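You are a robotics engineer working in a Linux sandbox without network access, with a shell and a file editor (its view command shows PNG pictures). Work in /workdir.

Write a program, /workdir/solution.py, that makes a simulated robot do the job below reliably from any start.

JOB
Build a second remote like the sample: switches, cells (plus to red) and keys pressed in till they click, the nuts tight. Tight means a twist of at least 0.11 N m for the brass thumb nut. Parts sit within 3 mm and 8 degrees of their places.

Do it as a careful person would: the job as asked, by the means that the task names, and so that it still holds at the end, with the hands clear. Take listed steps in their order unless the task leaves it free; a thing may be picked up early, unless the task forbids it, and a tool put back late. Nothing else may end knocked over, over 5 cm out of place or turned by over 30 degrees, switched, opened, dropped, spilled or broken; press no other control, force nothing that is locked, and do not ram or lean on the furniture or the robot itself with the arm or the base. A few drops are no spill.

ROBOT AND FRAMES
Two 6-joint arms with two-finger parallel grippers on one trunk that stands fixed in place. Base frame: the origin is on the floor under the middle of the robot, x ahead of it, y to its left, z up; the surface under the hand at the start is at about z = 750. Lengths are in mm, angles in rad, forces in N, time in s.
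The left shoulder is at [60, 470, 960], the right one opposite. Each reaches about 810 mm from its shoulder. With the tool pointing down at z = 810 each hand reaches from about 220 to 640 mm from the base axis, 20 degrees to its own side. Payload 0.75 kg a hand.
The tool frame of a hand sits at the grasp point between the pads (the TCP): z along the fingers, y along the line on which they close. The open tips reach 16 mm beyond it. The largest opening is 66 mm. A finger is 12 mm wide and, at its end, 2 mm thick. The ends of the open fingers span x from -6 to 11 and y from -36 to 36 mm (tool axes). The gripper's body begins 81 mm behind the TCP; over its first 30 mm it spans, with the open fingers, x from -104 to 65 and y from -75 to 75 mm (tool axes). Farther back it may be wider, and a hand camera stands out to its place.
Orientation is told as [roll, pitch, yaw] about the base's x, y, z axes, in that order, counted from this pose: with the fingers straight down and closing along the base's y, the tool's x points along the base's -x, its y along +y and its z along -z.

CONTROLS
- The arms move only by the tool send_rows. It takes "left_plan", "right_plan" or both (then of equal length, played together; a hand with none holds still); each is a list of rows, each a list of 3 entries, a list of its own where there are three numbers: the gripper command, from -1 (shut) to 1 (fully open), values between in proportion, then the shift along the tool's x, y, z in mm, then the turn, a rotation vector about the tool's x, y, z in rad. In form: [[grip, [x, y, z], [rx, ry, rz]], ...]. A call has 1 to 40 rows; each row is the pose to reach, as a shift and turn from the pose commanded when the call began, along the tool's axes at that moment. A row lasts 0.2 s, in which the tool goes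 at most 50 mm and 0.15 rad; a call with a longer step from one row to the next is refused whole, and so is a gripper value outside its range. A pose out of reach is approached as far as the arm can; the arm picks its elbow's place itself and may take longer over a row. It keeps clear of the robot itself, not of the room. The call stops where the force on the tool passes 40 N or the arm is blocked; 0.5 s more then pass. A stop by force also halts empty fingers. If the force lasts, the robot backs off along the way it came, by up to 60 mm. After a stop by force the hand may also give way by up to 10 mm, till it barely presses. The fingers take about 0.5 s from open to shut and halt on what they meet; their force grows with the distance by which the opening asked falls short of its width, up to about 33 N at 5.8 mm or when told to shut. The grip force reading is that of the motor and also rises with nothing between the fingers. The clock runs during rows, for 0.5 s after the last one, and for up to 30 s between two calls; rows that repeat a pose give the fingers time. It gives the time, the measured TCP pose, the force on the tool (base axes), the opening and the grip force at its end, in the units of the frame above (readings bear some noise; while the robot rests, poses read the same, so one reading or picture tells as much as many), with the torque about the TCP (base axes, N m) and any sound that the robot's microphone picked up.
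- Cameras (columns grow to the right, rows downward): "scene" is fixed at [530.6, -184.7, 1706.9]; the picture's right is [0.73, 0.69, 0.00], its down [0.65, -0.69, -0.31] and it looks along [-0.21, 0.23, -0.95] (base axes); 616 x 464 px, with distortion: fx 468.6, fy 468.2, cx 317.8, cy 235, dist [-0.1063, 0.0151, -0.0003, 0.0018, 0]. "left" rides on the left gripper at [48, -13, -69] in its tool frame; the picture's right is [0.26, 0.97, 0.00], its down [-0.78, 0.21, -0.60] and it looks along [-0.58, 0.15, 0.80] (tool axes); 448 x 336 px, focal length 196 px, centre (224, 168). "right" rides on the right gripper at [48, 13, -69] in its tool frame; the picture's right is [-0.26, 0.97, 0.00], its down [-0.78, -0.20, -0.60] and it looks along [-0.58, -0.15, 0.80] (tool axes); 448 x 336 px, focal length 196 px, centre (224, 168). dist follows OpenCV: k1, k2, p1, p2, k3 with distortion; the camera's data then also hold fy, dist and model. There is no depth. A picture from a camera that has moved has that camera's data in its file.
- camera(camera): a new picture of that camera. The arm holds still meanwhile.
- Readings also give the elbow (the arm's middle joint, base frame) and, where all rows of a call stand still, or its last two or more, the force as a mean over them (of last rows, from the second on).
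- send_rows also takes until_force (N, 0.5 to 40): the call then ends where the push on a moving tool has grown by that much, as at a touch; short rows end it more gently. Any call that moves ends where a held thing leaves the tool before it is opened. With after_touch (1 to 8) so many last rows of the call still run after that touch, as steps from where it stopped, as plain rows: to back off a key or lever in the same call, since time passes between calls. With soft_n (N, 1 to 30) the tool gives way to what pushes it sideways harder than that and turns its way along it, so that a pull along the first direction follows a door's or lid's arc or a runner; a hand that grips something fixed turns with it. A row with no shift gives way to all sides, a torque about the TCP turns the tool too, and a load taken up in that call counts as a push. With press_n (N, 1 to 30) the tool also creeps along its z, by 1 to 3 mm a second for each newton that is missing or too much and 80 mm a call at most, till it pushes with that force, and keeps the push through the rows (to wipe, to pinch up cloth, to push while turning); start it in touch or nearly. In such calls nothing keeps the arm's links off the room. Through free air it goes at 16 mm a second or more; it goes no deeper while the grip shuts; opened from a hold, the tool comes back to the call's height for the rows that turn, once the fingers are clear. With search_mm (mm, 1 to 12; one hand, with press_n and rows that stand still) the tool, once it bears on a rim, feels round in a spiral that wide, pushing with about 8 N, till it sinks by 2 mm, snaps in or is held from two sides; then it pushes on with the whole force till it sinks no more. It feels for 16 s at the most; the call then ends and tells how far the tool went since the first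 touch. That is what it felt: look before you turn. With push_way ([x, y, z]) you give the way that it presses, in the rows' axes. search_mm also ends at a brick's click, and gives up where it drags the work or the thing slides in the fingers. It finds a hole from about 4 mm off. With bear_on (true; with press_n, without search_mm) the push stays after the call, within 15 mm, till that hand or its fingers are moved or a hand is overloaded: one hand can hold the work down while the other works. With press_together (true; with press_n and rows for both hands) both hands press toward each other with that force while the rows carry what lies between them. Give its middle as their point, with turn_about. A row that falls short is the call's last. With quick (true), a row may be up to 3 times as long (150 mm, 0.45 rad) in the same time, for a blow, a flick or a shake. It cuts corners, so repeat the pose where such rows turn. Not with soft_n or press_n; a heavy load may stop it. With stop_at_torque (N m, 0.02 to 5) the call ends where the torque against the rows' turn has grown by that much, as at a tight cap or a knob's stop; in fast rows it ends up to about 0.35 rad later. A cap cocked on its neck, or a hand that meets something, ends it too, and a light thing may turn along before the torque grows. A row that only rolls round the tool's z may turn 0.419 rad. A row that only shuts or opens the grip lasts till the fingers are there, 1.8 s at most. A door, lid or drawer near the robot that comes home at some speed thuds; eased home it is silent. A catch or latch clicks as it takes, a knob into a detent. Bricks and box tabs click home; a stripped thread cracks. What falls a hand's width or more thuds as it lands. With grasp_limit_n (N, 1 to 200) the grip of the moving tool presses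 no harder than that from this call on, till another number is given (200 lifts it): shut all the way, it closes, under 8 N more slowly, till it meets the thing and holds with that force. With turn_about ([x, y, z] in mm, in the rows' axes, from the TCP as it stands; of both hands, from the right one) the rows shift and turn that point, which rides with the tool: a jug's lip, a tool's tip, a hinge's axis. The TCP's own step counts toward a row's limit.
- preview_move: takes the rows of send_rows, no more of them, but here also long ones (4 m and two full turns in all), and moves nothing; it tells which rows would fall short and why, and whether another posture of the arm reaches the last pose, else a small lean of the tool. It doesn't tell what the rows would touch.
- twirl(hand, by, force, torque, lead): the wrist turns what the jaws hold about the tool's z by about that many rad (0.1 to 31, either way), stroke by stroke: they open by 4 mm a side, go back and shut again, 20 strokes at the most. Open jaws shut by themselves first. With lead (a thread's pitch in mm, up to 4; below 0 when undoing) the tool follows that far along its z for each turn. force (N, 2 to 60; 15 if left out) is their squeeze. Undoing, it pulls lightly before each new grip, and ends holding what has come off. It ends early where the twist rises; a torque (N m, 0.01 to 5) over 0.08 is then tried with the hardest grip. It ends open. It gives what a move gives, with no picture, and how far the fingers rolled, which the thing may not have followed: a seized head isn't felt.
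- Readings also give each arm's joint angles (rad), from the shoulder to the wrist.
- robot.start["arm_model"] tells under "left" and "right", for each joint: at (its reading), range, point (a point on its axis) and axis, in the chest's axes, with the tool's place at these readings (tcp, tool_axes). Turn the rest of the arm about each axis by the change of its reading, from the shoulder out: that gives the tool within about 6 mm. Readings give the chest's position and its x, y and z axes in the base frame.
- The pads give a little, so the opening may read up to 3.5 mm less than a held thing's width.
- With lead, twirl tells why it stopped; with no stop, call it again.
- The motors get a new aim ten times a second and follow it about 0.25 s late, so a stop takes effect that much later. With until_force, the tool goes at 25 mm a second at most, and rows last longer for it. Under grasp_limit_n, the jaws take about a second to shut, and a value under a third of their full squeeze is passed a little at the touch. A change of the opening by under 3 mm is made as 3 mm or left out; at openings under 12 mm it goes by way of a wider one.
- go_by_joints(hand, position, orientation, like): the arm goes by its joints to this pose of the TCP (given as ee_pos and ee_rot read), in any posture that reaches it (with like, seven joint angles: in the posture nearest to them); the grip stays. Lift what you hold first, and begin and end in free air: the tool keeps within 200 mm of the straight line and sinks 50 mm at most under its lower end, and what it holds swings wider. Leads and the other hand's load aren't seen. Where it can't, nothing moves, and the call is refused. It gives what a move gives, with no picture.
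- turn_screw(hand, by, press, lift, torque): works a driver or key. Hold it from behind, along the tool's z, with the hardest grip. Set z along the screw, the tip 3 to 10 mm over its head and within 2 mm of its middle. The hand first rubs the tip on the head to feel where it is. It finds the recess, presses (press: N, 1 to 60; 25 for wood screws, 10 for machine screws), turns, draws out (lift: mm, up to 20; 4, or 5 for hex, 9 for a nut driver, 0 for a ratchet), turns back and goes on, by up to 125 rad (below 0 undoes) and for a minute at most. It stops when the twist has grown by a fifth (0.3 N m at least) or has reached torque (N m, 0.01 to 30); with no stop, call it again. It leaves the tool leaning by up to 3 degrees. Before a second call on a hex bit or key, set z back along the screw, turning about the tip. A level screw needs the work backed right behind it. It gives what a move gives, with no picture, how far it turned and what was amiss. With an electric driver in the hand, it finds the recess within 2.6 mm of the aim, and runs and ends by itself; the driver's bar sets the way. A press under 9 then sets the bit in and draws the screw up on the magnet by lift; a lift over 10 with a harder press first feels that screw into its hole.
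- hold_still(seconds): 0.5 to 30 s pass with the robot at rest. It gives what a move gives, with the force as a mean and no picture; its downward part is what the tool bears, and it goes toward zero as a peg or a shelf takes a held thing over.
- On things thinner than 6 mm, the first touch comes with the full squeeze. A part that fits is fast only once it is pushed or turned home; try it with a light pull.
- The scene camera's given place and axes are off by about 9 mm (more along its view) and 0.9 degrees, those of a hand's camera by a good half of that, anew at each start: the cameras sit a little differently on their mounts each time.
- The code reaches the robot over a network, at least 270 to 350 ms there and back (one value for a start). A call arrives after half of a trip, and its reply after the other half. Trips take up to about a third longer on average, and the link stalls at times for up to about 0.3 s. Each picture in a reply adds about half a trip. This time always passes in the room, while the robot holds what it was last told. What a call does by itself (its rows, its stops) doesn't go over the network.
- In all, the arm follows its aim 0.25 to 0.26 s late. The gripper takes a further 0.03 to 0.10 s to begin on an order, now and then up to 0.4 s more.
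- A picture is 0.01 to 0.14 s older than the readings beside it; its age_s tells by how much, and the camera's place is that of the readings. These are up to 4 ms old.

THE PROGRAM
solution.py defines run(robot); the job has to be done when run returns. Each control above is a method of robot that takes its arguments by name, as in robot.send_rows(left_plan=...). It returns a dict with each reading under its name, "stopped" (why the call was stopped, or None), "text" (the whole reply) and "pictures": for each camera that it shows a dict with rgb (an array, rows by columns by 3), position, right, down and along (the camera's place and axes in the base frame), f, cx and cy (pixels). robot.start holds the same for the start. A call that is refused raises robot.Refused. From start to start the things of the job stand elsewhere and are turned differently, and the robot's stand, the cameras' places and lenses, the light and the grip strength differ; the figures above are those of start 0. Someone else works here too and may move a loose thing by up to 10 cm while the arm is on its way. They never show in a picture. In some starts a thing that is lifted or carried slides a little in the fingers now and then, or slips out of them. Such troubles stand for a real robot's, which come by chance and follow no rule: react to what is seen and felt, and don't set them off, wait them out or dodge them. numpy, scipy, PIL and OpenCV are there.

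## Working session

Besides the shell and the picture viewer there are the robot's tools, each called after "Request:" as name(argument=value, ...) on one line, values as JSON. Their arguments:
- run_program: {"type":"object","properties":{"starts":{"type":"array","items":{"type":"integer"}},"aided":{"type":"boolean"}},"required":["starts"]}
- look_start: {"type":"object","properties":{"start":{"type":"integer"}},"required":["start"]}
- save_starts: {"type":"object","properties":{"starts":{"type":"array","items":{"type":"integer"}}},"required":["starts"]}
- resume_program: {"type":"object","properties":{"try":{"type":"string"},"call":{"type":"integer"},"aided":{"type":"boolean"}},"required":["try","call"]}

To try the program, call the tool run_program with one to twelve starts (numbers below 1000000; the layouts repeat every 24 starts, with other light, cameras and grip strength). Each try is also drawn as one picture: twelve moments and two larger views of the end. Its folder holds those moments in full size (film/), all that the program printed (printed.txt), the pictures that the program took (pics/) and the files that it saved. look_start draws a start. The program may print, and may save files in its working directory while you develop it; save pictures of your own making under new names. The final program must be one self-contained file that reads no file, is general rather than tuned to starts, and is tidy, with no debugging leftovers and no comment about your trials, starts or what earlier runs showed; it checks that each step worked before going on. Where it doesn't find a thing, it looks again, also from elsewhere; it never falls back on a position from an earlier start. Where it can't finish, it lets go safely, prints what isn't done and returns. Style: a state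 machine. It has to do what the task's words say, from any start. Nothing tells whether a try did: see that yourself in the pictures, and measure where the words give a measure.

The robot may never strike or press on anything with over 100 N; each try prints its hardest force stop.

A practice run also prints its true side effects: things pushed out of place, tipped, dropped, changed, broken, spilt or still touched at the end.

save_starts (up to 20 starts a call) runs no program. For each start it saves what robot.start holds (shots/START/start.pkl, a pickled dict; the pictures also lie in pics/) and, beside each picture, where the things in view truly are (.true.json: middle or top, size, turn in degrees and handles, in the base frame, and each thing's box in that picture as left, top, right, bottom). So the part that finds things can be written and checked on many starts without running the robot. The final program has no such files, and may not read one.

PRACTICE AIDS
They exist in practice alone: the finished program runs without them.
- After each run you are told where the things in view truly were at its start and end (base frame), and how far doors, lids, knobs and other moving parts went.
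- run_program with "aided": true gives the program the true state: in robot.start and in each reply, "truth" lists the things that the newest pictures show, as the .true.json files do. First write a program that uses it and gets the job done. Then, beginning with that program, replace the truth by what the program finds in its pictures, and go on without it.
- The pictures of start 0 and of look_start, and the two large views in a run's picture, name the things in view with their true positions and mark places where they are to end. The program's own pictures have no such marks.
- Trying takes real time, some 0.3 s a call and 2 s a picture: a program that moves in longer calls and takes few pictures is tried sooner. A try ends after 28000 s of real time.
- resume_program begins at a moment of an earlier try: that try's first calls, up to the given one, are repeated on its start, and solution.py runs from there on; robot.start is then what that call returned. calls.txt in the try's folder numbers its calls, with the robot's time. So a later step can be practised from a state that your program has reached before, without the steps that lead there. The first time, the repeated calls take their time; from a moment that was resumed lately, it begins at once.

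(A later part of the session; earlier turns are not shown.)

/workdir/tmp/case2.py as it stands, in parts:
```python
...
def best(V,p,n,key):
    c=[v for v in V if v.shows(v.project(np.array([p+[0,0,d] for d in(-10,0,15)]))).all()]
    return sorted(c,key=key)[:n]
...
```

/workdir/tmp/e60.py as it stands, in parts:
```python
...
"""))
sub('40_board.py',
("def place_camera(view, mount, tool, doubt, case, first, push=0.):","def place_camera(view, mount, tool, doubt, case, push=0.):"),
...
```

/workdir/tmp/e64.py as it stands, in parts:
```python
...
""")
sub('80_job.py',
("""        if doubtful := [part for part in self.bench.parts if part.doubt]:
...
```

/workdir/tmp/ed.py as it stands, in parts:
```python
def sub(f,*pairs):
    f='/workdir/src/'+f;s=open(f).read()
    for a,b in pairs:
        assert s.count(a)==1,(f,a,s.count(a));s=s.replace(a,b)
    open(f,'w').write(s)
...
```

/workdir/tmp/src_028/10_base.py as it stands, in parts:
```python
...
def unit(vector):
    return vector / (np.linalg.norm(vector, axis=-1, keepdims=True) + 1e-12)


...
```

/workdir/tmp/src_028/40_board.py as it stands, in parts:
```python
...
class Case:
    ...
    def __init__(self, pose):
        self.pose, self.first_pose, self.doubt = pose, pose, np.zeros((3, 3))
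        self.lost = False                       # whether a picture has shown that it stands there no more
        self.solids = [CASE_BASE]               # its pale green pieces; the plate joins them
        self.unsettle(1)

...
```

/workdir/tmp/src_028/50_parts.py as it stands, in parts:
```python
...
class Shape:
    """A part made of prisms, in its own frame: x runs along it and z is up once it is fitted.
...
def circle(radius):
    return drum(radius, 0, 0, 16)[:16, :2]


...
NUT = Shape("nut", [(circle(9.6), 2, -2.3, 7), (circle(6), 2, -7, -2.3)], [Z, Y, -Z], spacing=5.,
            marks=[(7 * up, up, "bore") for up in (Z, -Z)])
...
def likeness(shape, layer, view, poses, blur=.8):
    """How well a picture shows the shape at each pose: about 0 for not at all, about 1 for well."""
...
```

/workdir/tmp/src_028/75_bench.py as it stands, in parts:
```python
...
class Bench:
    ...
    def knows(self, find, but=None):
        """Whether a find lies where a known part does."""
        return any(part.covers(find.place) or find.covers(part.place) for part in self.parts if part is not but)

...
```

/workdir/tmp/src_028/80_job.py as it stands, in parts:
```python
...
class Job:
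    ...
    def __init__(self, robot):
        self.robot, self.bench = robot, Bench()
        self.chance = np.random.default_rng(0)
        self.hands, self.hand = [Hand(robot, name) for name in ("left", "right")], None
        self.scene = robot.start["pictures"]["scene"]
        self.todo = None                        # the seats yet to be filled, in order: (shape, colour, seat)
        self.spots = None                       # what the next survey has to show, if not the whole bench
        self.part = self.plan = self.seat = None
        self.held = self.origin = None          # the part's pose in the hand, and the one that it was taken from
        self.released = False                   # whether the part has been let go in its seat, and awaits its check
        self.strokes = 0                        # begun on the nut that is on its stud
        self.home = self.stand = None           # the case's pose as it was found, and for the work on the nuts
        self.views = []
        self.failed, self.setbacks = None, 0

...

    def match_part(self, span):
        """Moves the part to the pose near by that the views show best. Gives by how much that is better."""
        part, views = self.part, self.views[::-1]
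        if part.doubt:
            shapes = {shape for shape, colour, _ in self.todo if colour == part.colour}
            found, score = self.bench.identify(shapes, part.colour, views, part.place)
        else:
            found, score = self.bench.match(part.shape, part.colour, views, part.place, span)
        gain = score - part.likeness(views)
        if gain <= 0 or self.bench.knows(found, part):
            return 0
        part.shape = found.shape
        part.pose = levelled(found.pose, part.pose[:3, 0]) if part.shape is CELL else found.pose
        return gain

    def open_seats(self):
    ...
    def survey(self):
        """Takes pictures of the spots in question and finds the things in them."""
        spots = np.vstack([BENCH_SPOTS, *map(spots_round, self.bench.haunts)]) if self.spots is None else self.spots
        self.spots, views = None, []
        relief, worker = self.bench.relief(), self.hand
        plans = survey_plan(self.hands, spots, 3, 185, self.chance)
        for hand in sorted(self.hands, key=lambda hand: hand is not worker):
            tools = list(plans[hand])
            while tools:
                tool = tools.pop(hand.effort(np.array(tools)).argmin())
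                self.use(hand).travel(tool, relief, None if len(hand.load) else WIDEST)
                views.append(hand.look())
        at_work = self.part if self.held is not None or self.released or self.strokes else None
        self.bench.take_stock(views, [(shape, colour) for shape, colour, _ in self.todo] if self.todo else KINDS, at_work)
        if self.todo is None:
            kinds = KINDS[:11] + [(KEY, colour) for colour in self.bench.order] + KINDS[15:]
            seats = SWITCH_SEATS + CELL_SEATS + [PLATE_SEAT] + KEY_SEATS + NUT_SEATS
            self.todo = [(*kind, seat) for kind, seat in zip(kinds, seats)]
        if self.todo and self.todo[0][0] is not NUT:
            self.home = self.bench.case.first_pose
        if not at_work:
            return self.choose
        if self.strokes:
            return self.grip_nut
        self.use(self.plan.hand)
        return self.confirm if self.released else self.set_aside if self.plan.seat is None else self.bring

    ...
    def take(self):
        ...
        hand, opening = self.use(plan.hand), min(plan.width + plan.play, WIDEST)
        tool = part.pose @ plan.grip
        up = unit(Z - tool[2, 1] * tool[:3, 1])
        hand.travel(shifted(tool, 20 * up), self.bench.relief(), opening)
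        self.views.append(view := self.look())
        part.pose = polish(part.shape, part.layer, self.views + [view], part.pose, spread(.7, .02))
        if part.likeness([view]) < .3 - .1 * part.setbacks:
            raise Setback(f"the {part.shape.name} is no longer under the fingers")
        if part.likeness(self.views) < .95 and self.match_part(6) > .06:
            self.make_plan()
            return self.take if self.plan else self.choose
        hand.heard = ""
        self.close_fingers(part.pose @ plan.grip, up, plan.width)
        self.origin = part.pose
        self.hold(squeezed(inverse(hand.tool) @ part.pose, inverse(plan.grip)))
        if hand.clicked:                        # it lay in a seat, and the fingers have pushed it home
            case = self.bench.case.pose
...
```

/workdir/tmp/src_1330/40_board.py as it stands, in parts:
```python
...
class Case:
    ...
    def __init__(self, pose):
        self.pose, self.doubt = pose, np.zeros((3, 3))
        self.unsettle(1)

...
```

View /workdir/tmp/a.png

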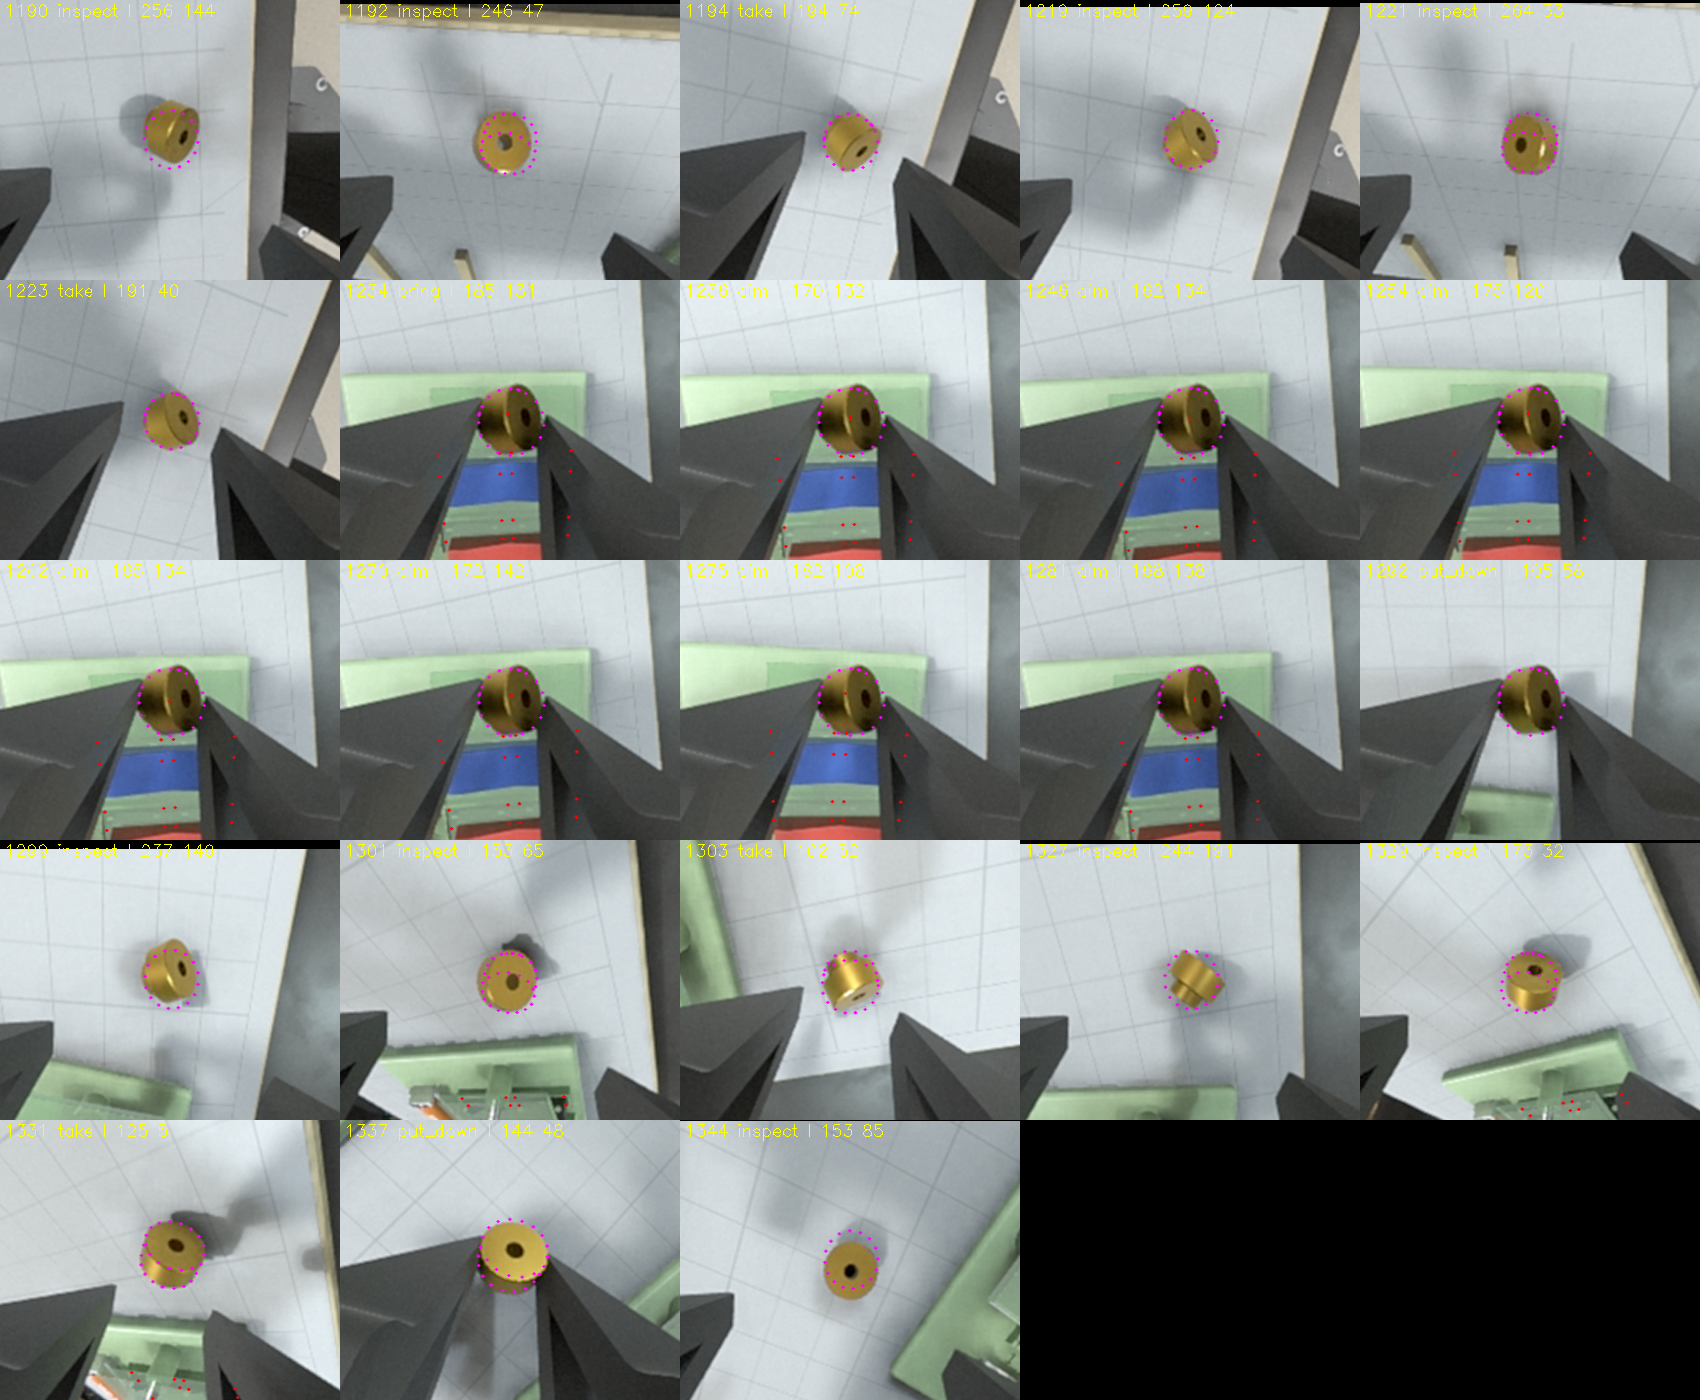

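```bash
cd /workdir && cat src/50_parts.py
```

```text
# ---------------------------------------------------------------------------- the parts' shapes

SIGHTS = unit(box(*[np.arange(-7, 8)] * 3) + 1e-6)


class Shape:
    """A part made of prisms, in its own frame: x runs along it and z is up once it is fitted.

    It keeps points on its edges, each with the edge's direction and the normals of the two faces
    that meet there. Windows are prisms cut out of the first one, marks are (place, normal, layer)
    and rests are the axes that may point up.
    """

    def __init__(self, name, prisms, rests, windows=(), marks=(), spacing=4.):
        self.name, self.marks = name, marks
        self.pieces, edges = [], []
        for index, (profile, axis, low, high) in enumerate([*prisms, *windows]):
            normal, sides = np.eye(3)[axis], np.delete(np.eye(3), axis, 0)
            ring, solid = np.array(profile, float) @ sides, index < len(prisms)
            runs = np.roll(ring, -1, 0) - ring
            faces = unit(np.cross(runs, np.cross(*sides))) * (1 if solid else -1)
            self.pieces += [np.vstack([ring + low * normal, ring + high * normal])] * solid
            for corner, run, face, last_face in zip(ring, runs, faces, np.roll(faces, 1, 0)):
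                lines = [(low, run, -normal), (high, run, normal)] + [(low, (high - low) * normal, last_face)] * solid
                for level, span, other in lines:
                    count = max(1, round(np.linalg.norm(span) / spacing))
                    edges += [np.r_[corner + level * normal + span * (k + .5) / count, unit(np.cross(face, other)),
                                    face, other, index * solid] for k in range(count)]
        edges = np.array(edges, np.float32)
        self.points, self.tangents, self.front, self.back = np.split(edges[:, :12], 4, 1)
        self.sharp = (self.front * self.back).sum(1) < .5
        self.ends = np.float32(np.outer(self.points[:, 0] * (np.abs(self.tangents[:, 0]) < .7), [-1, 1]) > 0)
        self.corners = np.vstack(self.pieces)
        self.core = box(np.linspace(-.8, .8, 6), (-.5, .5), (-.3, .2)) * self.corners.max(0)
        self.radius = np.linalg.norm(self.corners, axis=1).max()
        self.girth = 4 * self.radius / spacing  # about how many points lie on the outline
        self.rests = np.array([Rotation.align_vectors([Z], [up])[0].as_matrix() for up in rests])
        # For each line of sight and edge point: no other piece lies before it (clear), nor behind it (bare).
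        self.clear, self.bare = np.ones((2, len(SIGHTS), len(edges)), bool)
        for index, corners in enumerate(self.pieces if len(prisms) > 1 else []):
            planes = np.unique(ConvexHull(corners).equations.round(6), axis=0)
            heights = self.points @ planes[:, :3].T + planes[:, 3] - .2
            slants = (SIGHTS @ planes[:, :3].T)[:, None] + 1e-9
            enter = np.where(slants < 0, -heights / slants, -np.inf).max(-1)
            leave = np.where(slants > 0, -heights / slants, np.inf).min(-1)
            missed = (enter > leave) | (edges[:, 12] == index)
            self.bare &= missed
            self.clear &= missed | (leave < 1.5)


def oblong(x, y):
    return [(-x, -y), (x, -y), (x, y), (-x, y)]


def circle(radius):
    return drum(radius, 0, 0, 16)[:16, :2]


SWITCH = Shape("switch", [(oblong(14, 5), 2, -8, 8)], [Z, Y, X, -Z],
               marks=[(np.array([x, 5. * side, 5]), side * Y, "rivet") for x in (-10.5, 10.5) for side in (-1, 1)]
               + [(np.array([0, 0, 9.2]), Z, "button")])
KEY = Shape("key", [([(-25, -3.5), (25, -3.5), (25, 8.4), (21, 8.5), (0, 5), (-21, 8.5), (-25, 8.4)], 1, -8, 8),
                    (oblong(21.3, 5.3), 2, -8.5, -3.5)], [Z, Y, -Z], spacing=5.)
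NUT = Shape("nut", [(circle(9.6), 2, -2.3, 7), (circle(6), 2, -7, -2.3)], [Z, Y, -Z], spacing=5.,
            marks=[(7 * up, up, "bore") for up in (Z, -Z)])
CELL = Shape("cell", [(circle(7), 0, -23.8, 23.8)], [Z], spacing=8.)
PLATE = Shape("plate", [(oblong(86, 28), 2, -2.5, 2.5)], [Z], spacing=8.,
              windows=[(np.add(oblong(6, 22), [x, 0]), 2, -2.5, 2.5) for x in SOCKET_Y])
MARK_SLANTS = {"rivet": .15, "button": -.25, "bore": .4}     # the cosine of the widest angle at which they show
STICK_TOP = 8.5                                 # the plate lies on two sticks
KEY_COLOURS = ("blue", "red", "green", "black")
LAYERS = {"blue": "blue", "red": "red", "green": "green", "black": "dark", "orange": "orange", "brass": "yellow",
          "pale green": "pale green"}          # in which layer a thing of each colour stands out


def terrain(points):
    """The height of the board or the table under these points."""
    return np.where((np.abs(points[..., :2]) < BOARD - 1).all(-1), 0., TABLE)


def dropped(shape, poses, ground=terrain):
    """The poses, lowered or raised till the shape touches the ground."""
    points = carry(poses, np.vstack([shape.corners, shape.points]))
    return shifted(poses, (ground(points) - points[..., 2]).max(-1)[..., None] * Z)


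# ---------------------------------------------------------------------------- matching shapes to pictures

def facing(shape, layer, view, poses):
    """Which edge points are on an outline (+-1, by the face in view), and how clearly on a crease.

    A coloured part is known by its outer outline alone, a black one by all its edges.
    """
    eye = ((view.position - poses[:, :3, 3])[:, None] @ poses[:, :3, :3])[:, 0].astype(np.float32)
    front = eye @ shape.front.T - (shape.points * shape.front).sum(1)
    back = eye @ shape.back.T - (shape.points * shape.back).sum(1)
    crease = np.clip(4 * np.minimum(front, back) / np.linalg.norm(eye, axis=1, keepdims=True) - .5, 0, 1)
    sights = np.rint(7 * eye / np.abs(eye).max(1, keepdims=True) + 7).astype(int) @ [225, 15, 1]
    counts = (shape.clear if layer == "dark" else shape.bare)[sights]
    return ((front > 0).astype(np.float32) - (back > 0)) * counts, crease * counts * (shape.sharp & (layer == "dark"))


def marks_seen(shape, view, poses):
    """For each mark: its places at these poses, whether the camera can see it there, its layer."""
    for place, normal, layer in shape.marks:
        points = carry(poses, [place])[:, 0]
        towards = (unit(view.position - points) * (poses[:, :3, :3] @ normal)).sum(1)
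        yield points, towards > MARK_SLANTS[layer], layer


def marks_likeness(shape, view, poses):
    """What the marks add to the likeness of each pose, or take from it."""
    score = np.zeros(len(poses))
    for points, seen, mark in marks_seen(shape, view, poses):
        pixels = view.project(points)
        strength = np.clip(view.sample(view.layer(mark), pixels), 0, 1) * view.shows(pixels)
        score += seen * (strength - .15) * (.2 if mark == "rivet" else .3)
    return score


def edge_steps(shape, layer, view, poses, blur):
    """For each pose and edge point: the layer's step across and along the edge, and how far that is in full view."""
    local = (inverse(view.pose) @ poses).astype(np.float32)
    x, y, depth = np.moveaxis(local[:, :3, :3] @ shape.points.T + local[:, :3, 3:], 1, 0)
    run_x, run_y, run_depth = np.moveaxis(local[:, :3, :3] @ shape.tangents.T, 1, 0)
    x, y = x / np.maximum(depth, 1), y / np.maximum(depth, 1)
    run_x, run_y = run_x - x * run_depth, run_y - y * run_depth
    length = np.hypot(run_x, run_y) + 1e-6
    pixels = np.stack([x, y], -1) * np.float32(view.focal) + np.float32(view.centre)
    right, down = np.moveaxis(view.sample(view.gradient(layer, blur), pixels, cv2.BORDER_CONSTANT), -1, 0)
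    return (right * run_y - down * run_x) / length, np.abs(right * run_x + down * run_y) / length, np.minimum(length, 1)


def likeness(shape, layer, view, poses, blur=.8):
    """How well a picture shows the shape at each pose: about 0 for not at all, about 1 for well."""
    across, along, length = edge_steps(shape, layer, view, poses, blur)
    outline, crease = facing(shape, layer, view, poses)
    step = across * outline
    if layer == "dark":
        step = np.maximum(step, np.abs(across) * np.where(outline == 0, 1, .3))
    step = np.maximum(step - .7 * along, 0)
    shown = (length * (np.abs(outline) + .6 * crease) * step / (step + .2)).sum(1)
    return 1.3 * shown / (.7 * (length * np.abs(outline)).sum(1) + .3 * shape.girth) + marks_likeness(shape, view, poses)


def black_likeness(shape, views, poses, blur):
    """The same for a black part, which may lie on the black table: faint edges count, but both ends have to show."""
    shown, wanted, strangeness = 0, 1e-3, []
    for view in views:
        across, along, length = edge_steps(shape, "shade", view, poses, blur)
        outline, crease = facing(shape, "dark", view, poses)
        step = np.maximum(np.abs(across) * np.where(across * outline > 0, .8, 1) - along, 0)
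        weights = length * (np.abs(outline) + crease)
        shown, wanted = shown + weights * step / (step + .12), wanted + weights
        strangeness.append(view.sample(view.layer("not black"), view.project(carry(poses, shape.core))).mean(1))
    whole, ends = shown.sum(1) / wanted.sum(1), (shown @ shape.ends / (wanted @ shape.ends + .3)).min(1)
    strange = (np.sum(strangeness, 0) - np.max(strangeness, 0)) / max(len(views) - 1, 1)    # one view may show a glare
    return .72 * whole + .56 * ends - 1.2 * strange + np.mean([marks_likeness(shape, view, poses) for view in views], 0)


def edge_marks(shape, layer, view, pose, reach):
    """Rows of slopes, offset and weight for what a picture shows of the shape near a pose."""
    outline, crease = (flags[0] for flags in facing(shape, layer, view, pose[None]))
    points, tangents = carry(pose, shape.points), shape.tangents @ pose[:3, :3].T
    pixels = view.project(points)
    runs = view.project(points + tangents) - pixels
    crease = crease > .5
    use = ((outline != 0) | crease) & view.shows(pixels)
    if layer == "dark":
        use &= view.sample(view.rim(5), pixels) == 0
    normals = (unit(runs)[:, ::-1] * [-1, 1] * np.where(outline == 0, 1, outline)[:, None])[use]
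    points, pixels, crease = points[use], pixels[use], crease[use, None]
    at = view.profiles(layer, pixels, normals, reach)
    step = at(-2) - at(2)
    if layer == "dark":
        step = np.maximum(step * ~crease, np.abs(step) * np.where(crease, .7, .3))
    offsets, heights = view.peaks(step, pixels, normals, reach)
    rows = [np.c_[view.slopes(points, normals, pose[:3, 3]), offsets, heights / (heights + .3)][heights > .04]]
    for point, seen, mark in marks_seen(shape, view, pose[None]):
        if seen[0]:
            points, normals = np.repeat(point, 2, 0), np.eye(2)
            pixels = view.project(points)
            offsets, heights = view.peaks(view.profiles(mark, pixels, normals, reach)(0), pixels, normals, reach)
            weights = np.minimum(heights, 1) * (4 if mark == "rivet" else 1)
            rows.append(np.c_[view.slopes(points, normals, pose[:3, 3]), offsets, weights][heights > .15])
    return np.vstack(rows)


def polish(shape, layer, views, pose, doubt, reaches=(3, 2, 2)):
    """Fits a pose to the edges in the pictures, within its doubt."""
    first = pose
    for reach in reaches:
        rows = np.vstack([edge_marks(shape, layer, view, pose, reach) for view in views])
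        step, _ = robust_solve(rows[:, :6], rows[:, 6], .5 * rows[:, 7], doubt, step_between(pose, first),
                               np.geomspace(reach, max(.6, reach / 4), 4))
        pose = stepped(pose, step)
    return pose


def level_doubt(shift, turn):
    return spread([shift, shift, .1], [.002, .002, turn])


def laid_flat(shape, pose):
    """The nearest pose in which the shape lies flat on the board, the table or the plate's sticks."""
    up = pose[2, :3]
    if shape in (NUT, CELL):
        axis = Z if shape is NUT else X
        rest = np.sign(up @ axis) * axis if abs(up @ axis) > .7 else unit(up - (up @ axis) * axis)
    else:
        rest = np.round(up / np.abs(up).max() * .5001)
    for _ in range(3):
        pose = frame(pose[:3, 3], spin(np.cross(pose[:3, :3] @ rest, Z)) @ pose[:3, :3])
    foot = carry(pose, shape.corners)[:, 2].min()
    level = STICK_TOP if shape is PLATE and foot > STICK_TOP / 2 else terrain(pose[:3, 3])
    return shifted(pose, (level - foot) * Z)


def at_rim(shape, place, margin):
    """Whether the shape could lean on the board's rim from near this place."""
    return abs((np.abs(place[:2]) - BOARD).max()) < shape.radius + margin and shape is not PLATE


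def settle_pose(shape, layer, views, pose, anywhere=False):
    """Polishes a pose as lying flat and, where it could lean, freely. Gives the better one and its likeness."""
    fits = []
    if anywhere or at_rim(shape, pose[:3, 3], 0):
        pose = polish(shape, layer, views, pose, spread(2, .12))
        sunk = abs(dropped(shape, pose)[2, 3] - pose[2, 3]) > 2.5 and not anywhere
        fits.append((pose, mean_likeness(shape, layer, views, pose[None])[0] - .06 - .1 * sunk))
    pose = polish(shape, layer, views, laid_flat(shape, pose), level_doubt(2, .1))
    return max(fits + [(pose, mean_likeness(shape, layer, views, pose[None])[0])], key=lambda fit: fit[1])


def mean_likeness(shape, layer, views, poses, blur=.8):
    if layer == "dark":
        return black_likeness(shape, views, poses, blur)
    return np.mean([likeness(shape, layer, view, poses, blur) for view in views], 0)


def match(shape, layer, views, place, span=9., ground=terrain):
    """The best pose of a shape that lies within a span of a place, and its likeness."""
    chance, anywhere = np.random.default_rng(0), ground is not terrain
    turns = spin(np.arange(0, 2 * np.pi, min(.3, 5 / shape.radius))[:, None] * Z)
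    spots = np.r_[place[:2], 0] + box(*[np.arange(-span, span + 1, max(3, span / 4))] * 2, [0])
    groups = [dropped(shape, frame(spots[:, None], turns @ rest).reshape(-1, 4, 4), ground) for rest in shape.rests]
    if shape is PLATE:
        groups.append(shifted(groups[0], STICK_TOP * Z))
    if anywhere or at_rim(shape, place, span):
        count = 4000
        spots = np.r_[place[:2], 0] + chance.uniform(-span, span, (count, 3))
        groups.append(dropped(shape, frame(spots, Rotation.random(count, chance).as_matrix()), ground))
    seeds = []
    for poses in groups:
        scores = mean_likeness(shape, layer, views[:4], poses, 1.6)
        for _ in range(3 if poses is not groups[-1] else 12):
            seeds.append(poses[np.argmax(scores)])
            alike = (poses[:, :3, :3] * seeds[-1][:3, :3]).sum((1, 2)) > 2.6
            scores[alike & (np.linalg.norm(poses[:, :3, 3] - seeds[-1][:3, 3], axis=1) < 5)] = -1
    poses = np.array(seeds)
    for size, blur in ((1.6, 1.6), (1.1, 1.6), (.8, .8), (.5, .8)):
        steps = chance.normal(0, size, (len(poses), 50, 6)) * (np.arange(50) > 0)[:, None]
        tries = frame(poses[:, None, :3, 3] + steps[..., :3],
                      spin(steps[..., 3:] * 1.4 / shape.radius) @ poses[:, None, :3, :3])
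        scores = mean_likeness(shape, layer, views, tries.reshape(-1, 4, 4), blur).reshape(len(poses), -1)
        poses = tries[np.arange(len(poses)), scores.argmax(1)]
    fits = [settle_pose(shape, layer, views, pose, anywhere) for pose in poses[np.argsort(-scores.max(1))[:4]]]
    best = max(fits, key=lambda fit: fit[1])[0]
    rolls = [best @ frame(axes=spin(X * np.pi / 2 * k)) for k in (1, 2, 3)] if shape in (SWITCH, KEY, NUT) else []
    fits += [settle_pose(shape, layer, views, pose, anywhere) for pose in rolls]
    return max(fits, key=lambda fit: fit[1])


def views_of(views, place, radius, most=6):
    """The nearest pictures that show all round a place, from spots that differ."""
    ring = place + drum(radius, 0, 0, 8)[:8]
    chosen = []
    for view in sorted(views, key=lambda view: np.linalg.norm(view.position - place)):
        way = view.position - place
        if (np.linalg.norm(way) < 330 and way[2] > .5 * np.linalg.norm(way) and len(chosen) < most
                and view.shows(view.project(ring)).mean() > .7
                and all(np.linalg.norm(view.position - other.position) > 15 for other in chosen)):
            chosen.append(view)
    return chosen


def fit_held(shape, layer, view, tool, held, doubt):
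    """How a part lies in the fingers, given to about doubt mm, allowing for its having slid between them."""
    to_board = np.kron(np.eye(2), tool[:3, :3])
    kept = polish(shape, layer, [view], tool @ held,
                  doubt ** 2 * to_board @ spread([1, .45, .7], [.014, .017, .017]) @ to_board.T)
    steps = np.insert(box(np.arange(-9, 9.1, 1.5), np.arange(-4, 8.1, 2), np.arange(-.45, .46, .09)), [1, 2, 3], 0, 1)
    poses = tool @ frame(held[:3, 3] + steps[:, :3], spin(steps[:, 3:]) @ held[:3, :3])
    scores = likeness(shape, layer, view, poses, 1.6) - np.abs(steps) @ [.01, 0, .015, 0, .2, 0]
    slid = polish(shape, layer, [view], poses[scores.argmax()],
                  to_board @ spread([1.5, .3, 1.5], [.01, .06, .02]) @ to_board.T, (4, 3, 2))
    gain = np.diff(likeness(shape, layer, view, np.array([kept, slid])))[0]
    return inverse(tool) @ (slid if gain > .15 else kept)


def plus_evidence(views, pose):
    """How clearly a cell's plus end lies toward its +x: the grey nub there is smaller than the minus end's disc."""
    evidence = 0.
    for view, end in itertools.product(views, (1, -1)):
        stub, face, around = (np.float32(view.project(carry(pose, drum(radius, low * end, high * end)[:, ::-1])))
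                              for radius, low, high in ((9, 10, 28), (7, 24, 24), (7.5, 21.5, 25)))
        if end * unit(view.position - carry(pose, [24 * end * X])[0]) @ pose[:3, 0] > .35 and view.shows(face).all():
            orange = view.layer("orange") > .45
            rows, columns = np.nonzero(orange & hull_mask(stub, orange.shape))
            if len(rows) > 50:
                grey = hull_mask(np.c_[columns, rows] + .5, orange.shape) & hull_mask(around, orange.shape) & ~orange
                share = grey.sum() / cv2.contourArea(cv2.convexHull(face))
                evidence += end * np.clip((.31 - share) / .1, -1, 1)
    return evidence


def levelled(pose, along):
    """A cell's pose with its x axis toward this way and its y axis level."""
    along = pose[:3, 0] * np.sign(pose[:3, 0] @ along)
    across = unit(np.cross(Z, along))
    return frame(pose[:3, 3], np.c_[along, across, np.cross(along, across)])
```

```bash
cd /workdir && cat src/30_view.py; cat tmp/dv.py
```

```text
# ---------------------------------------------------------------------------- pictures

# A finger is made of two convex pieces; y counts outward from half the opening.
FINGER = [np.array([(10.8, 0, 16), (-1.2, 0, 16), (8.8, 2.2, 16), (-1.2, 2.2, 16), (20.3, 5.5, -38.7),
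                    (20.3, 24.6, -38.7), (-25, 7, -54), (-25, 26, -54)]),
          np.array([(x, y, z) for x, z in [(20.3, -38.7), (25.3, -44), (27.7, -48.5), (27.2, -52), (25, -55.3),
                                           (19.5, -64), (-25, -54), (-25, -81)] for y in (1.6 - .1 * z, 28)])]
# The straight stretches of its outline: from, to, and a point inside the finger.
FINGER_EDGES = np.array([[(8.9, 3.0, 14), (14.8, 14.5, -14), (5, 3, 0)],
                         [(8.4, 0, 16.1), (1.2, 0, 16), (5, 3, 0)],
                         [(-2.2, .3, 13), (-18, 4.8, -32), (5, 3, 0)]])


def on_finger(points, side, opening):
    return (points + Y * opening / 2) * [1, side, 1]


def blurred(image, width):
    return cv2.GaussianBlur(image, (0, 0), width)


def specks(image):
    return blurred(image, .9) - blurred(image, 3.)


def unlike_black(colours):
    """From 0 to 1 for white-balanced colours that are too bright or too coloured for a black part."""
    high, low = colours.max(-1), colours.min(-1)
    return np.clip(np.maximum(5 * (high - .62), 10 * ((high - low) / (high + .1) - .15)), 0, 1)


def hull_mask(pixels, shape):
    hull = cv2.convexHull(np.int32(8 * pixels - 4))
    return cv2.fillConvexPoly(np.zeros(shape, np.uint8), hull, 1, shift=3) > 0


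def picture_pose(picture):
    axes = np.c_[picture["right"], picture["down"], picture["along"]]
    return frame(picture["position"], Rotation.from_matrix(axes).as_matrix())


class View:
    """A picture, with the pose of its camera."""

    def __init__(self, picture, pose):
        self.rgb = picture["rgb"].astype(np.float32)
        self.focal = np.array([picture["f"], picture.get("fy", picture["f"])])
        self.centre = np.array([picture["cx"], picture["cy"]])
        self.lens = picture.get("dist")
        self.pose = pose
        self.free = np.ones(self.rgb.shape[:2], np.uint8)
        self.white = np.full(3, np.percentile(self.rgb, 85), np.float32)
        self.layers = {}

    @property
    def position(self):
        return self.pose[:3, 3]

    def project(self, points):
        local = (points - self.position) @ self.pose[:3, :3]
        flat = local[..., :2] / np.maximum(local[..., 2:], 1.)
        if self.lens is not None:
            square = np.minimum((flat ** 2).sum(-1, keepdims=True), 1.5)
            flat = flat * (1 + self.lens[0] * square + self.lens[1] * square ** 2)
        return flat * self.focal + self.centre

    def ground(self, pixels, height):
        """Where the rays through these pixels meet a level plane."""
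        rays = np.c_[(pixels - self.centre) / self.focal, np.ones(len(pixels))] @ self.pose[:3, :3].T
        return self.position + rays * (height - self.position[2]) / np.minimum(rays[:, 2:], -1e-3)

    def slopes(self, points, normals, pivot):
        """By how many px the points move along their normals for a step about the pivot."""
        local = (points - self.position) @ self.pose[:3, :3]
        across = np.c_[normals, -(normals * local[:, :2]).sum(1) / local[:, 2]] / local[:, 2:]
        shift = self.focal[0] * across @ self.pose[:3, :3].T
        return np.c_[shift, np.cross(points - pivot, shift)]

    def sample(self, image, pixels, border=cv2.BORDER_REPLICATE):
        if not pixels.size:
            return np.zeros(pixels.shape[:-1] + image.shape[2:], image.dtype)
        flat = np.clip(pixels.reshape(-1, 2) - .5, -9, 9999).astype(np.float32)
        rows = np.resize(flat, (len(flat) // 1024 + 1, min(1024, len(flat)), 2))
        values = cv2.remap(image, rows, None, cv2.INTER_LINEAR, borderMode=border)
        return values.reshape((-1,) + image.shape[2:])[:len(flat)].reshape(pixels.shape[:-1] + image.shape[2:])

    def shows(self, pixels):
        return self.sample(self.free, pixels, cv2.BORDER_CONSTANT) > 0

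    def cover(self, corners, margin=3):
        """Marks the pixels behind a convex piece as hidden."""
        hull = np.int32(cv2.convexHull(np.float32(np.clip(self.project(corners), -4000, 4000))))
        cv2.fillConvexPoly(self.free, hull, 0)
        cv2.polylines(self.free, [hull], True, 0, 2 * margin)

    def layer(self, name):
        """A picture in which things of one kind stand out; a clear edge is a step of about 1."""
        if name not in self.layers:
            red, green, blue = np.moveaxis(self.rgb / self.white, -1, 0)
            grey = (red + green + blue) / 3
            self.layers[name] = {
                "light": lambda: 1.5 * np.minimum(blue, 1.1),
                "shade": lambda: np.log(grey + .05),
                "dark": lambda: -1.8 * np.sqrt(grey + .01),
                "pale green": lambda: 4 * (green - blue) / (grey + .2),
                "not green": lambda: 4 * (blue - green) / (grey + .2),
                "green": lambda: 2.5 * (green - red) / (grey + .3),
                "red": lambda: 1.5 * (red - green) / (grey + .3),
                "blue": lambda: 3 * (blue - green) / (grey + .3),
                "yellow": lambda: 1.5 * (red - blue) / (grey + .3),
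                "orange": lambda: np.clip(7 * (red - green) / (red + green + .1), 0, 1),
                "not black": lambda: self.free * unlike_black(blurred(self.rgb / self.white, 1)),
                "rivet": lambda: 4 * specks(self.layer("shade")) * np.clip(5 * (.7 - blurred(grey, 3)), 0, 1),
                "button": lambda: 6 * specks(self.layer("red")),
                "bore": lambda: (5 * (blurred(self.layer("shade"), 4) - blurred(self.layer("shade"), 2))
                                 * np.clip(6 * blurred(self.layer("yellow"), 4) - 2.5, 0, 1)),
            }[name]()
        return self.layers[name]

    def gradient(self, name, blur):
        """The layer's slopes as step heights, with none along the board's rim and the fingers."""
        if (name, blur) not in self.layers:
            image = blurred(self.layer(name), blur) * np.float32(2.5 * np.hypot(blur, .9))
            keep = cv2.erode(self.free, np.ones((3, 3)))
            if name in ("dark", "shade"):
                keep = keep & ~self.rim(int(2 * blur + 3))
            self.layers[name, blur] = np.dstack(np.gradient(image)[::-1]) * keep[..., None]
        return self.layers[name, blur]

    def rim(self, width):
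        """The pixels on the board's rim."""
        drawn = np.zeros_like(self.free)
        for side in np.split(RIM_POINTS, np.flatnonzero(np.diff(RIM_NORMALS, axis=0).any(1)) + 1):
            ahead = side[(side - self.position) @ self.pose[:3, 2] > 30]
            cv2.polylines(drawn, [np.int32(8 * self.project(ahead) - 4)], False, 1, width, shift=3)
        return drawn

    def profiles(self, layer, pixels, normals, reach, length=1.5):
        """The layer across edges, in half-pixel steps to 4 px beyond the reach."""
        across = np.arange(-2 * reach - 8, 2 * reach + 9) / 2
        along = np.multiply.outer(np.ones(len(pixels)) * length, [-1, -.5, 0, .5, 1])
        tangents = normals[:, ::-1] * [1, -1]
        places = (pixels[:, None, None] + across[:, None] * normals[:, None, None]
                  + along[:, :, None, None] * tangents[:, None, None])
        values = self.sample(self.layer(layer), places).mean(1)
        values = cv2.GaussianBlur(values, (5, 1), .8) if len(values) else values
        return lambda shift: values[:, 8 + shift:values.shape[1] - 8 + shift]

    def peaks(self, response, pixels, normals, reach):
        """The offset (px) and the height of the best peak of each response within its reach."""
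        middle = response.shape[1] // 2
        across = (np.arange(response.shape[1]) - middle) / 2
        score = response * np.exp(-.5 * (across / np.reshape(reach, (-1, 1))) ** 2)
        crest = (response[:, 1:-1] >= response[:, :-2]) & (response[:, 1:-1] > response[:, 2:])
        crest &= np.abs(across[1:-1]) <= np.reshape(reach, (-1, 1))
        best, rows = np.argmax(score[:, 1:-1] * crest, 1), np.arange(len(response))
        before, top, after = (response[rows, best + k] for k in range(3))
        offsets = across[best + 1] + np.clip((after - before) / (4 * (2 * top - before - after) + 1e-9), -.25, .25)
        return offsets, top * crest[rows, best] * self.shows(pixels + offsets[:, None] * normals)

    def normals(self, points, tangents, outward):
        """The pixels of points on edges, the edges' normals there and their px per mm outward."""
        pixels = self.project(points)
        normals = unit(self.project(points + tangents) - pixels)[:, ::-1] * [1, -1]
        scale = ((self.project(points + outward) - pixels) * normals).sum(1)
        return pixels, normals * np.sign(scale)[:, None], np.abs(scale)

    def outline(self, corners, spacing=3.):
        """Points along the outline of a convex piece, and the outward normals in the picture."""
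        pixels = self.project(corners)
        order = cv2.convexHull(np.float32(pixels), returnPoints=False)[:, 0]
        sides = pixels[np.roll(order, -1)] - pixels[order]
        lengths = np.minimum(np.linalg.norm(sides, axis=1), 900)
        ends = np.cumsum(lengths)
        marks = np.arange(spacing / 2, ends[-1], spacing)
        side = np.searchsorted(ends, marks)
        share = 1 - (ends[side] - marks) / lengths[side]
        points = corners[order][side] + share[:, None] * (corners[np.roll(order, -1)] - corners[order])[side]
        return points, unit(sides)[side][:, ::-1] * [1, -1]


def fit_mount(mount, shots):
    """The camera's pose on the hand, from the fingers' outlines in pictures with their openings."""
    shares = np.linspace(0, 1, 14)[:, None, None]
    best_count, best_mount = 0, mount
    for first in [(0, 0, 0), (6, 0, 0), (-6, 0, 0), (0, 6, 0), (0, -6, 0), (0, 0, 6), (0, 0, -6)]:
        pose = shifted(mount, first)
        for reach in (24, 12, 6, 3, 2):
            found = []
            for (view, opening), side in itertools.product(shots, (-1, 1)):
                start, end, core = np.moveaxis(on_finger(FINGER_EDGES, side, opening), 1, 0)
                points = (start + shares * (end - start)).reshape(-1, 3)
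                tangents, inward = np.tile(unit(end - start), (14, 1)), np.tile(core, (14, 1)) - points
                view.pose = pose
                pixels, normals, _ = view.normals(points, tangents, -unit(inward))
                at = view.profiles("light", pixels, normals, reach)
                response = (at(2) - at(-2)) * (at(-6) < .6) * (np.abs(at(7) - at(5)) < .12)
                offsets, heights = view.peaks(response, pixels, normals, reach)
                found.append(np.c_[-view.slopes(points, normals, pose[:3, 3]), offsets, heights][heights > .2])
            found = np.vstack(found)
            weights = np.minimum(found[:, 7], .6) / len(shots)
            step, _ = robust_solve(found[:, :6], found[:, 6], weights, spread(5, .01), step_between(pose, mount),
                                   np.geomspace(reach, max(.4, reach / 5), 6))
            pose = stepped(pose, step)
        count = (np.abs(found[:, 6] - found[:, :6] @ step) < .5).sum()
        if count > best_count:
            best_count, best_mount = count, pose
    if best_count < 30 * len(shots):
        raise Setback("the fingers' outlines are not clear")
    return best_mount
import sys,pickle,glob,time,io;sys.path.insert(0,'/workdir');sys.path.insert(0,'/workdir/tmp')
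from core import *
import core
from mos import mosaic
np.set_printoptions(precision=2,suppress=True,linewidth=200)
SHAPES={s.name:s for s in(SWITCH,KEY,NUT,CELL,PLATE)}
def rdir(run): return sorted(glob.glob(f'/workdir/runs/{run}*'))[0] if not glob.glob(f'/workdir/runs/{run}') else f'/workdir/runs/{run}'
def load(run): return pickle.load(open(rdir(run)+'/log.pkl','rb'))
def notes(L,tag): return [d for k,t,d in L if k=='note' and t==tag]
class Dummy:
    def __init__(s,L): s.start=L[0][2]
def states(run): return pickle.load(open(rdir(run)+'/states.pkl','rb'))
def thaw(data,robot=None):
    class U(pickle.Unpickler):
        def persistent_load(s,k): return robot if k=='robot' else getattr(core,k.split()[-1])
    return U(io.BytesIO(data)).load()
def pic(L,idx,hand):
    p=L[idx][2]['pictures'][hand]; return dict(p,rgb=cv2.imdecode(p['rgb'],1))
def mkview(L,d):
    v=View(pic(L,d['idx'],d['hand']),d['mount'])
    for piece,side in itertools.product(FINGER,(-1,1)): v.cover(on_finger(piece,side,d['opening']))
    v.pose=d['pose'];balance(v);v.d=d;v.tool=v.pose@inverse(d['mount']);v.board_marks,v.case_marks=d['marks'];return v
def looks(L,f=lambda d:True): return [mkview(L,d) for d in notes(L,'look') if f(d)]
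def big(v,k=2,gamma=1.):
    return cv2.resize((255*(v.rgb/255)**gamma).astype(np.uint8),None,fx=k,fy=k,interpolation=cv2.INTER_CUBIC)
def dots(im,uv,k,col=(255,0,0),r=1):
    for p in uv:
        if abs(p).max()<3000: cv2.circle(im,(int((p[0]*k-.5)*8),int((p[1]*k-.5)*8)),int(r*8),col,-1,cv2.LINE_AA,3)
def draw_shape(im,v,shape,P,k,col=(255,0,255)):
    o,c=facing(shape,"dark",v,P[None]);p=v.project(carry(P,shape.points));dots(im,p[(o[0]!=0)|(c[0]>.3)],k,col)
def draw_case(im,v,case,k):
    P=[box((x-14,x+14),(y-5,y+5),[SOCKET_RIM]) for x in SOCKET_X for y in SOCKET_Y]+[np.array([[PLATE_X,y,STUD_TOP] for y in POST_Y])]
    for p in P:
        p=carry(case,p)
        if ((p-v.position)@v.pose[:3,2]).min()>10: dots(im,v.project(p),k,(255,0,0))
def crop(im,c,k,w,h):
    x,y=np.int32(np.array(c)*k);im=np.pad(im,((h,h),(w,w),(0,0)));x=int(np.clip(x,0,im.shape[1]-2*w));y=int(np.clip(y,0,im.shape[0]-2*h));return im[y+h-h//2:y+h+h//2,x+w-w//2:x+w+w//2]
def origin(L):
    T=L[0][2].get('truth')
    return np.array([t['centre'] for t in T if 'plate' in t['name']][0])+[-60,220,-11] if T else None
```

```bash
cd /workdir/tmp && cat > e30.py <<'E'
from ed import *
sub('80_job.py',
('''    def match_part(self, span):
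        """Moves the part to the pose near by that the views show best. Gives by how much that is better."""
''','''    def match_part(self, span, margin=0.):
        """Moves the part to the pose near by that the views show best, if that is better by a margin."""
'''),
('''        gain = score - part.likeness(views)
        if gain <= 0 or self.bench.knows(found, part):
            return 0
''','''        if score <= part.likeness(views) + margin or self.bench.knows(found, part):
            return False
'''),
('''        return gain
''','''        return True
'''),
('self.match_part(6) > .06:','self.match_part(6, .06):'),
('''        at_work = self.part if self.held is not None or self.released or self.strokes else None
''','''        at_work = self.part if self.held is not None or self.released or self.strokes else None
        before = self.bench.case
'''),
('''        if self.todo and self.todo[0][0] is not NUT:
            self.home = self.bench.case.first_pose
''','''        if self.home is None or not self.strokes and np.linalg.norm((self.bench.case.pose - before.pose)[:, 3]) > 30:
            self.home = self.bench.case.pose
'''),
("# the case's pose as it was found, and for the work on the nuts","# the case's pose as others left it, and for the work on the nuts"))
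sub('40_board.py',('self.pose, self.first_pose, self.doubt = pose, pose, np.zeros((3, 3))','self.pose, self.doubt = pose, np.zeros((3, 3))'))
sub('50_parts.py',
('''NUT = Shape("nut", [(circle(9.6), 2, -2.3, 7), (circle(6), 2, -7, -2.3)], [Z, Y, -Z], spacing=5.,
            marks=[(7 * up, up, "bore") for up in (Z, -Z)])''',
'''NUT = Shape("nut", [(circle(9.6), 2, -2.3, 7), (circle(6), 2, -7, -2.3)], [Z, Y, -Z, unit(np.array([0, 4.7, 3.8]))],
            marks=[(7 * up, up, "bore") for up in (Z, -Z)], spacing=5.)'''),
('''        axis = Z if shape is NUT else X
        rest = np.sign(up @ axis) * axis if abs(up @ axis) > .7 else unit(up - (up @ axis) * axis)
''','''        axis, cosines = (Z, shape.rests[:, 2, 2]) if shape is NUT else (X, np.array([-1, 0, 1]))
        sines, aside = np.sqrt(np.abs(1 - cosines ** 2)), unit(up - (up @ axis) * axis)
        rest = max(np.outer(cosines, axis) + np.outer(sines, aside), key=lambda rest: rest @ up)
'''))
E
cat ed.py; python3 e30.py; cd ..; python3 build.py; cat tmp/h30.py
```

```text
def sub(f,*pairs):
    f='/workdir/src/'+f;s=open(f).read()
    for a,b in pairs:
        assert s.count(a)==1,(f,a,s.count(a));s=s.replace(a,b)
    open(f,'w').write(s)
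def between(f,a,b,new):
    f='/workdir/src/'+f;s=open(f).read();assert s.count(a)==1,(a,s.count(a));i=s.index(a);j=s.index(b,i) if b else len(s)
    open(f,'w').write(s[:i]+new+s[j:])
from dv import *
# heights through insert/press/release/poke
want=sys.argv[2]
for run in sorted(glob.glob(f'/workdir/runs/{sys.argv[1]}*')):
    run=run.split('/')[-1];L=load(run);S=states(run);C=[e for e in L if e[0]!='note']
    for i,(n,st,d) in enumerate(S[:-4]):
        if st in('press',) or st=='tilt_in':
            j=thaw(d)
            if j.part.shape.name!=want: continue
            h=j.hand;k=h.name;o=[]
            if st=='press': 
                if 'snap' in h.heard: o.append('snap in insert')
                o.append('h %.1f F%.0f |'%(j.height(),h.force[2]))
            end=next(m for m in range(i+1,len(S)) if S[m][1] in('record','recover','aim'))
            snapped='snap' in h.heard and st=='press'
            for m in range(i,end):
                if S[m][1]=='poke': o.append('POKE')
                if S[m][1]=='release': o.append('rel')
                for c in range(S[m][0]+1,S[m+1][0]+1):
                    if C[c][0]=='camera':continue
                    r=C[c][2];h.take_in(r);sn='snap' in str(r.get('heard',''));snapped|=sn
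                    if S[m][1]=='poke':
                        if h.force[2]>6 or sn:o.append('%.1f/%.0f'%(carry(h.tool,[TIP])[0,2],h.force[2])+'*'*sn)
                    elif c<S[m][0]+3 or S[m][1]!='release': o.append('%.1f/%.0f'%(j.height(),h.force[2])+'*'*sn)
            pk=any(S[m][1]=='poke' for m in range(i,end))
            if pk or len(sys.argv)>3: print(run[9:],n,k[0],'lean %.2f w%d'%(np.arccos(-thaw(d).hand.tool[2,2]),j.plan.width),' '.join(o),'->',S[end][1],'' if snapped else 'NOSNAP')
```

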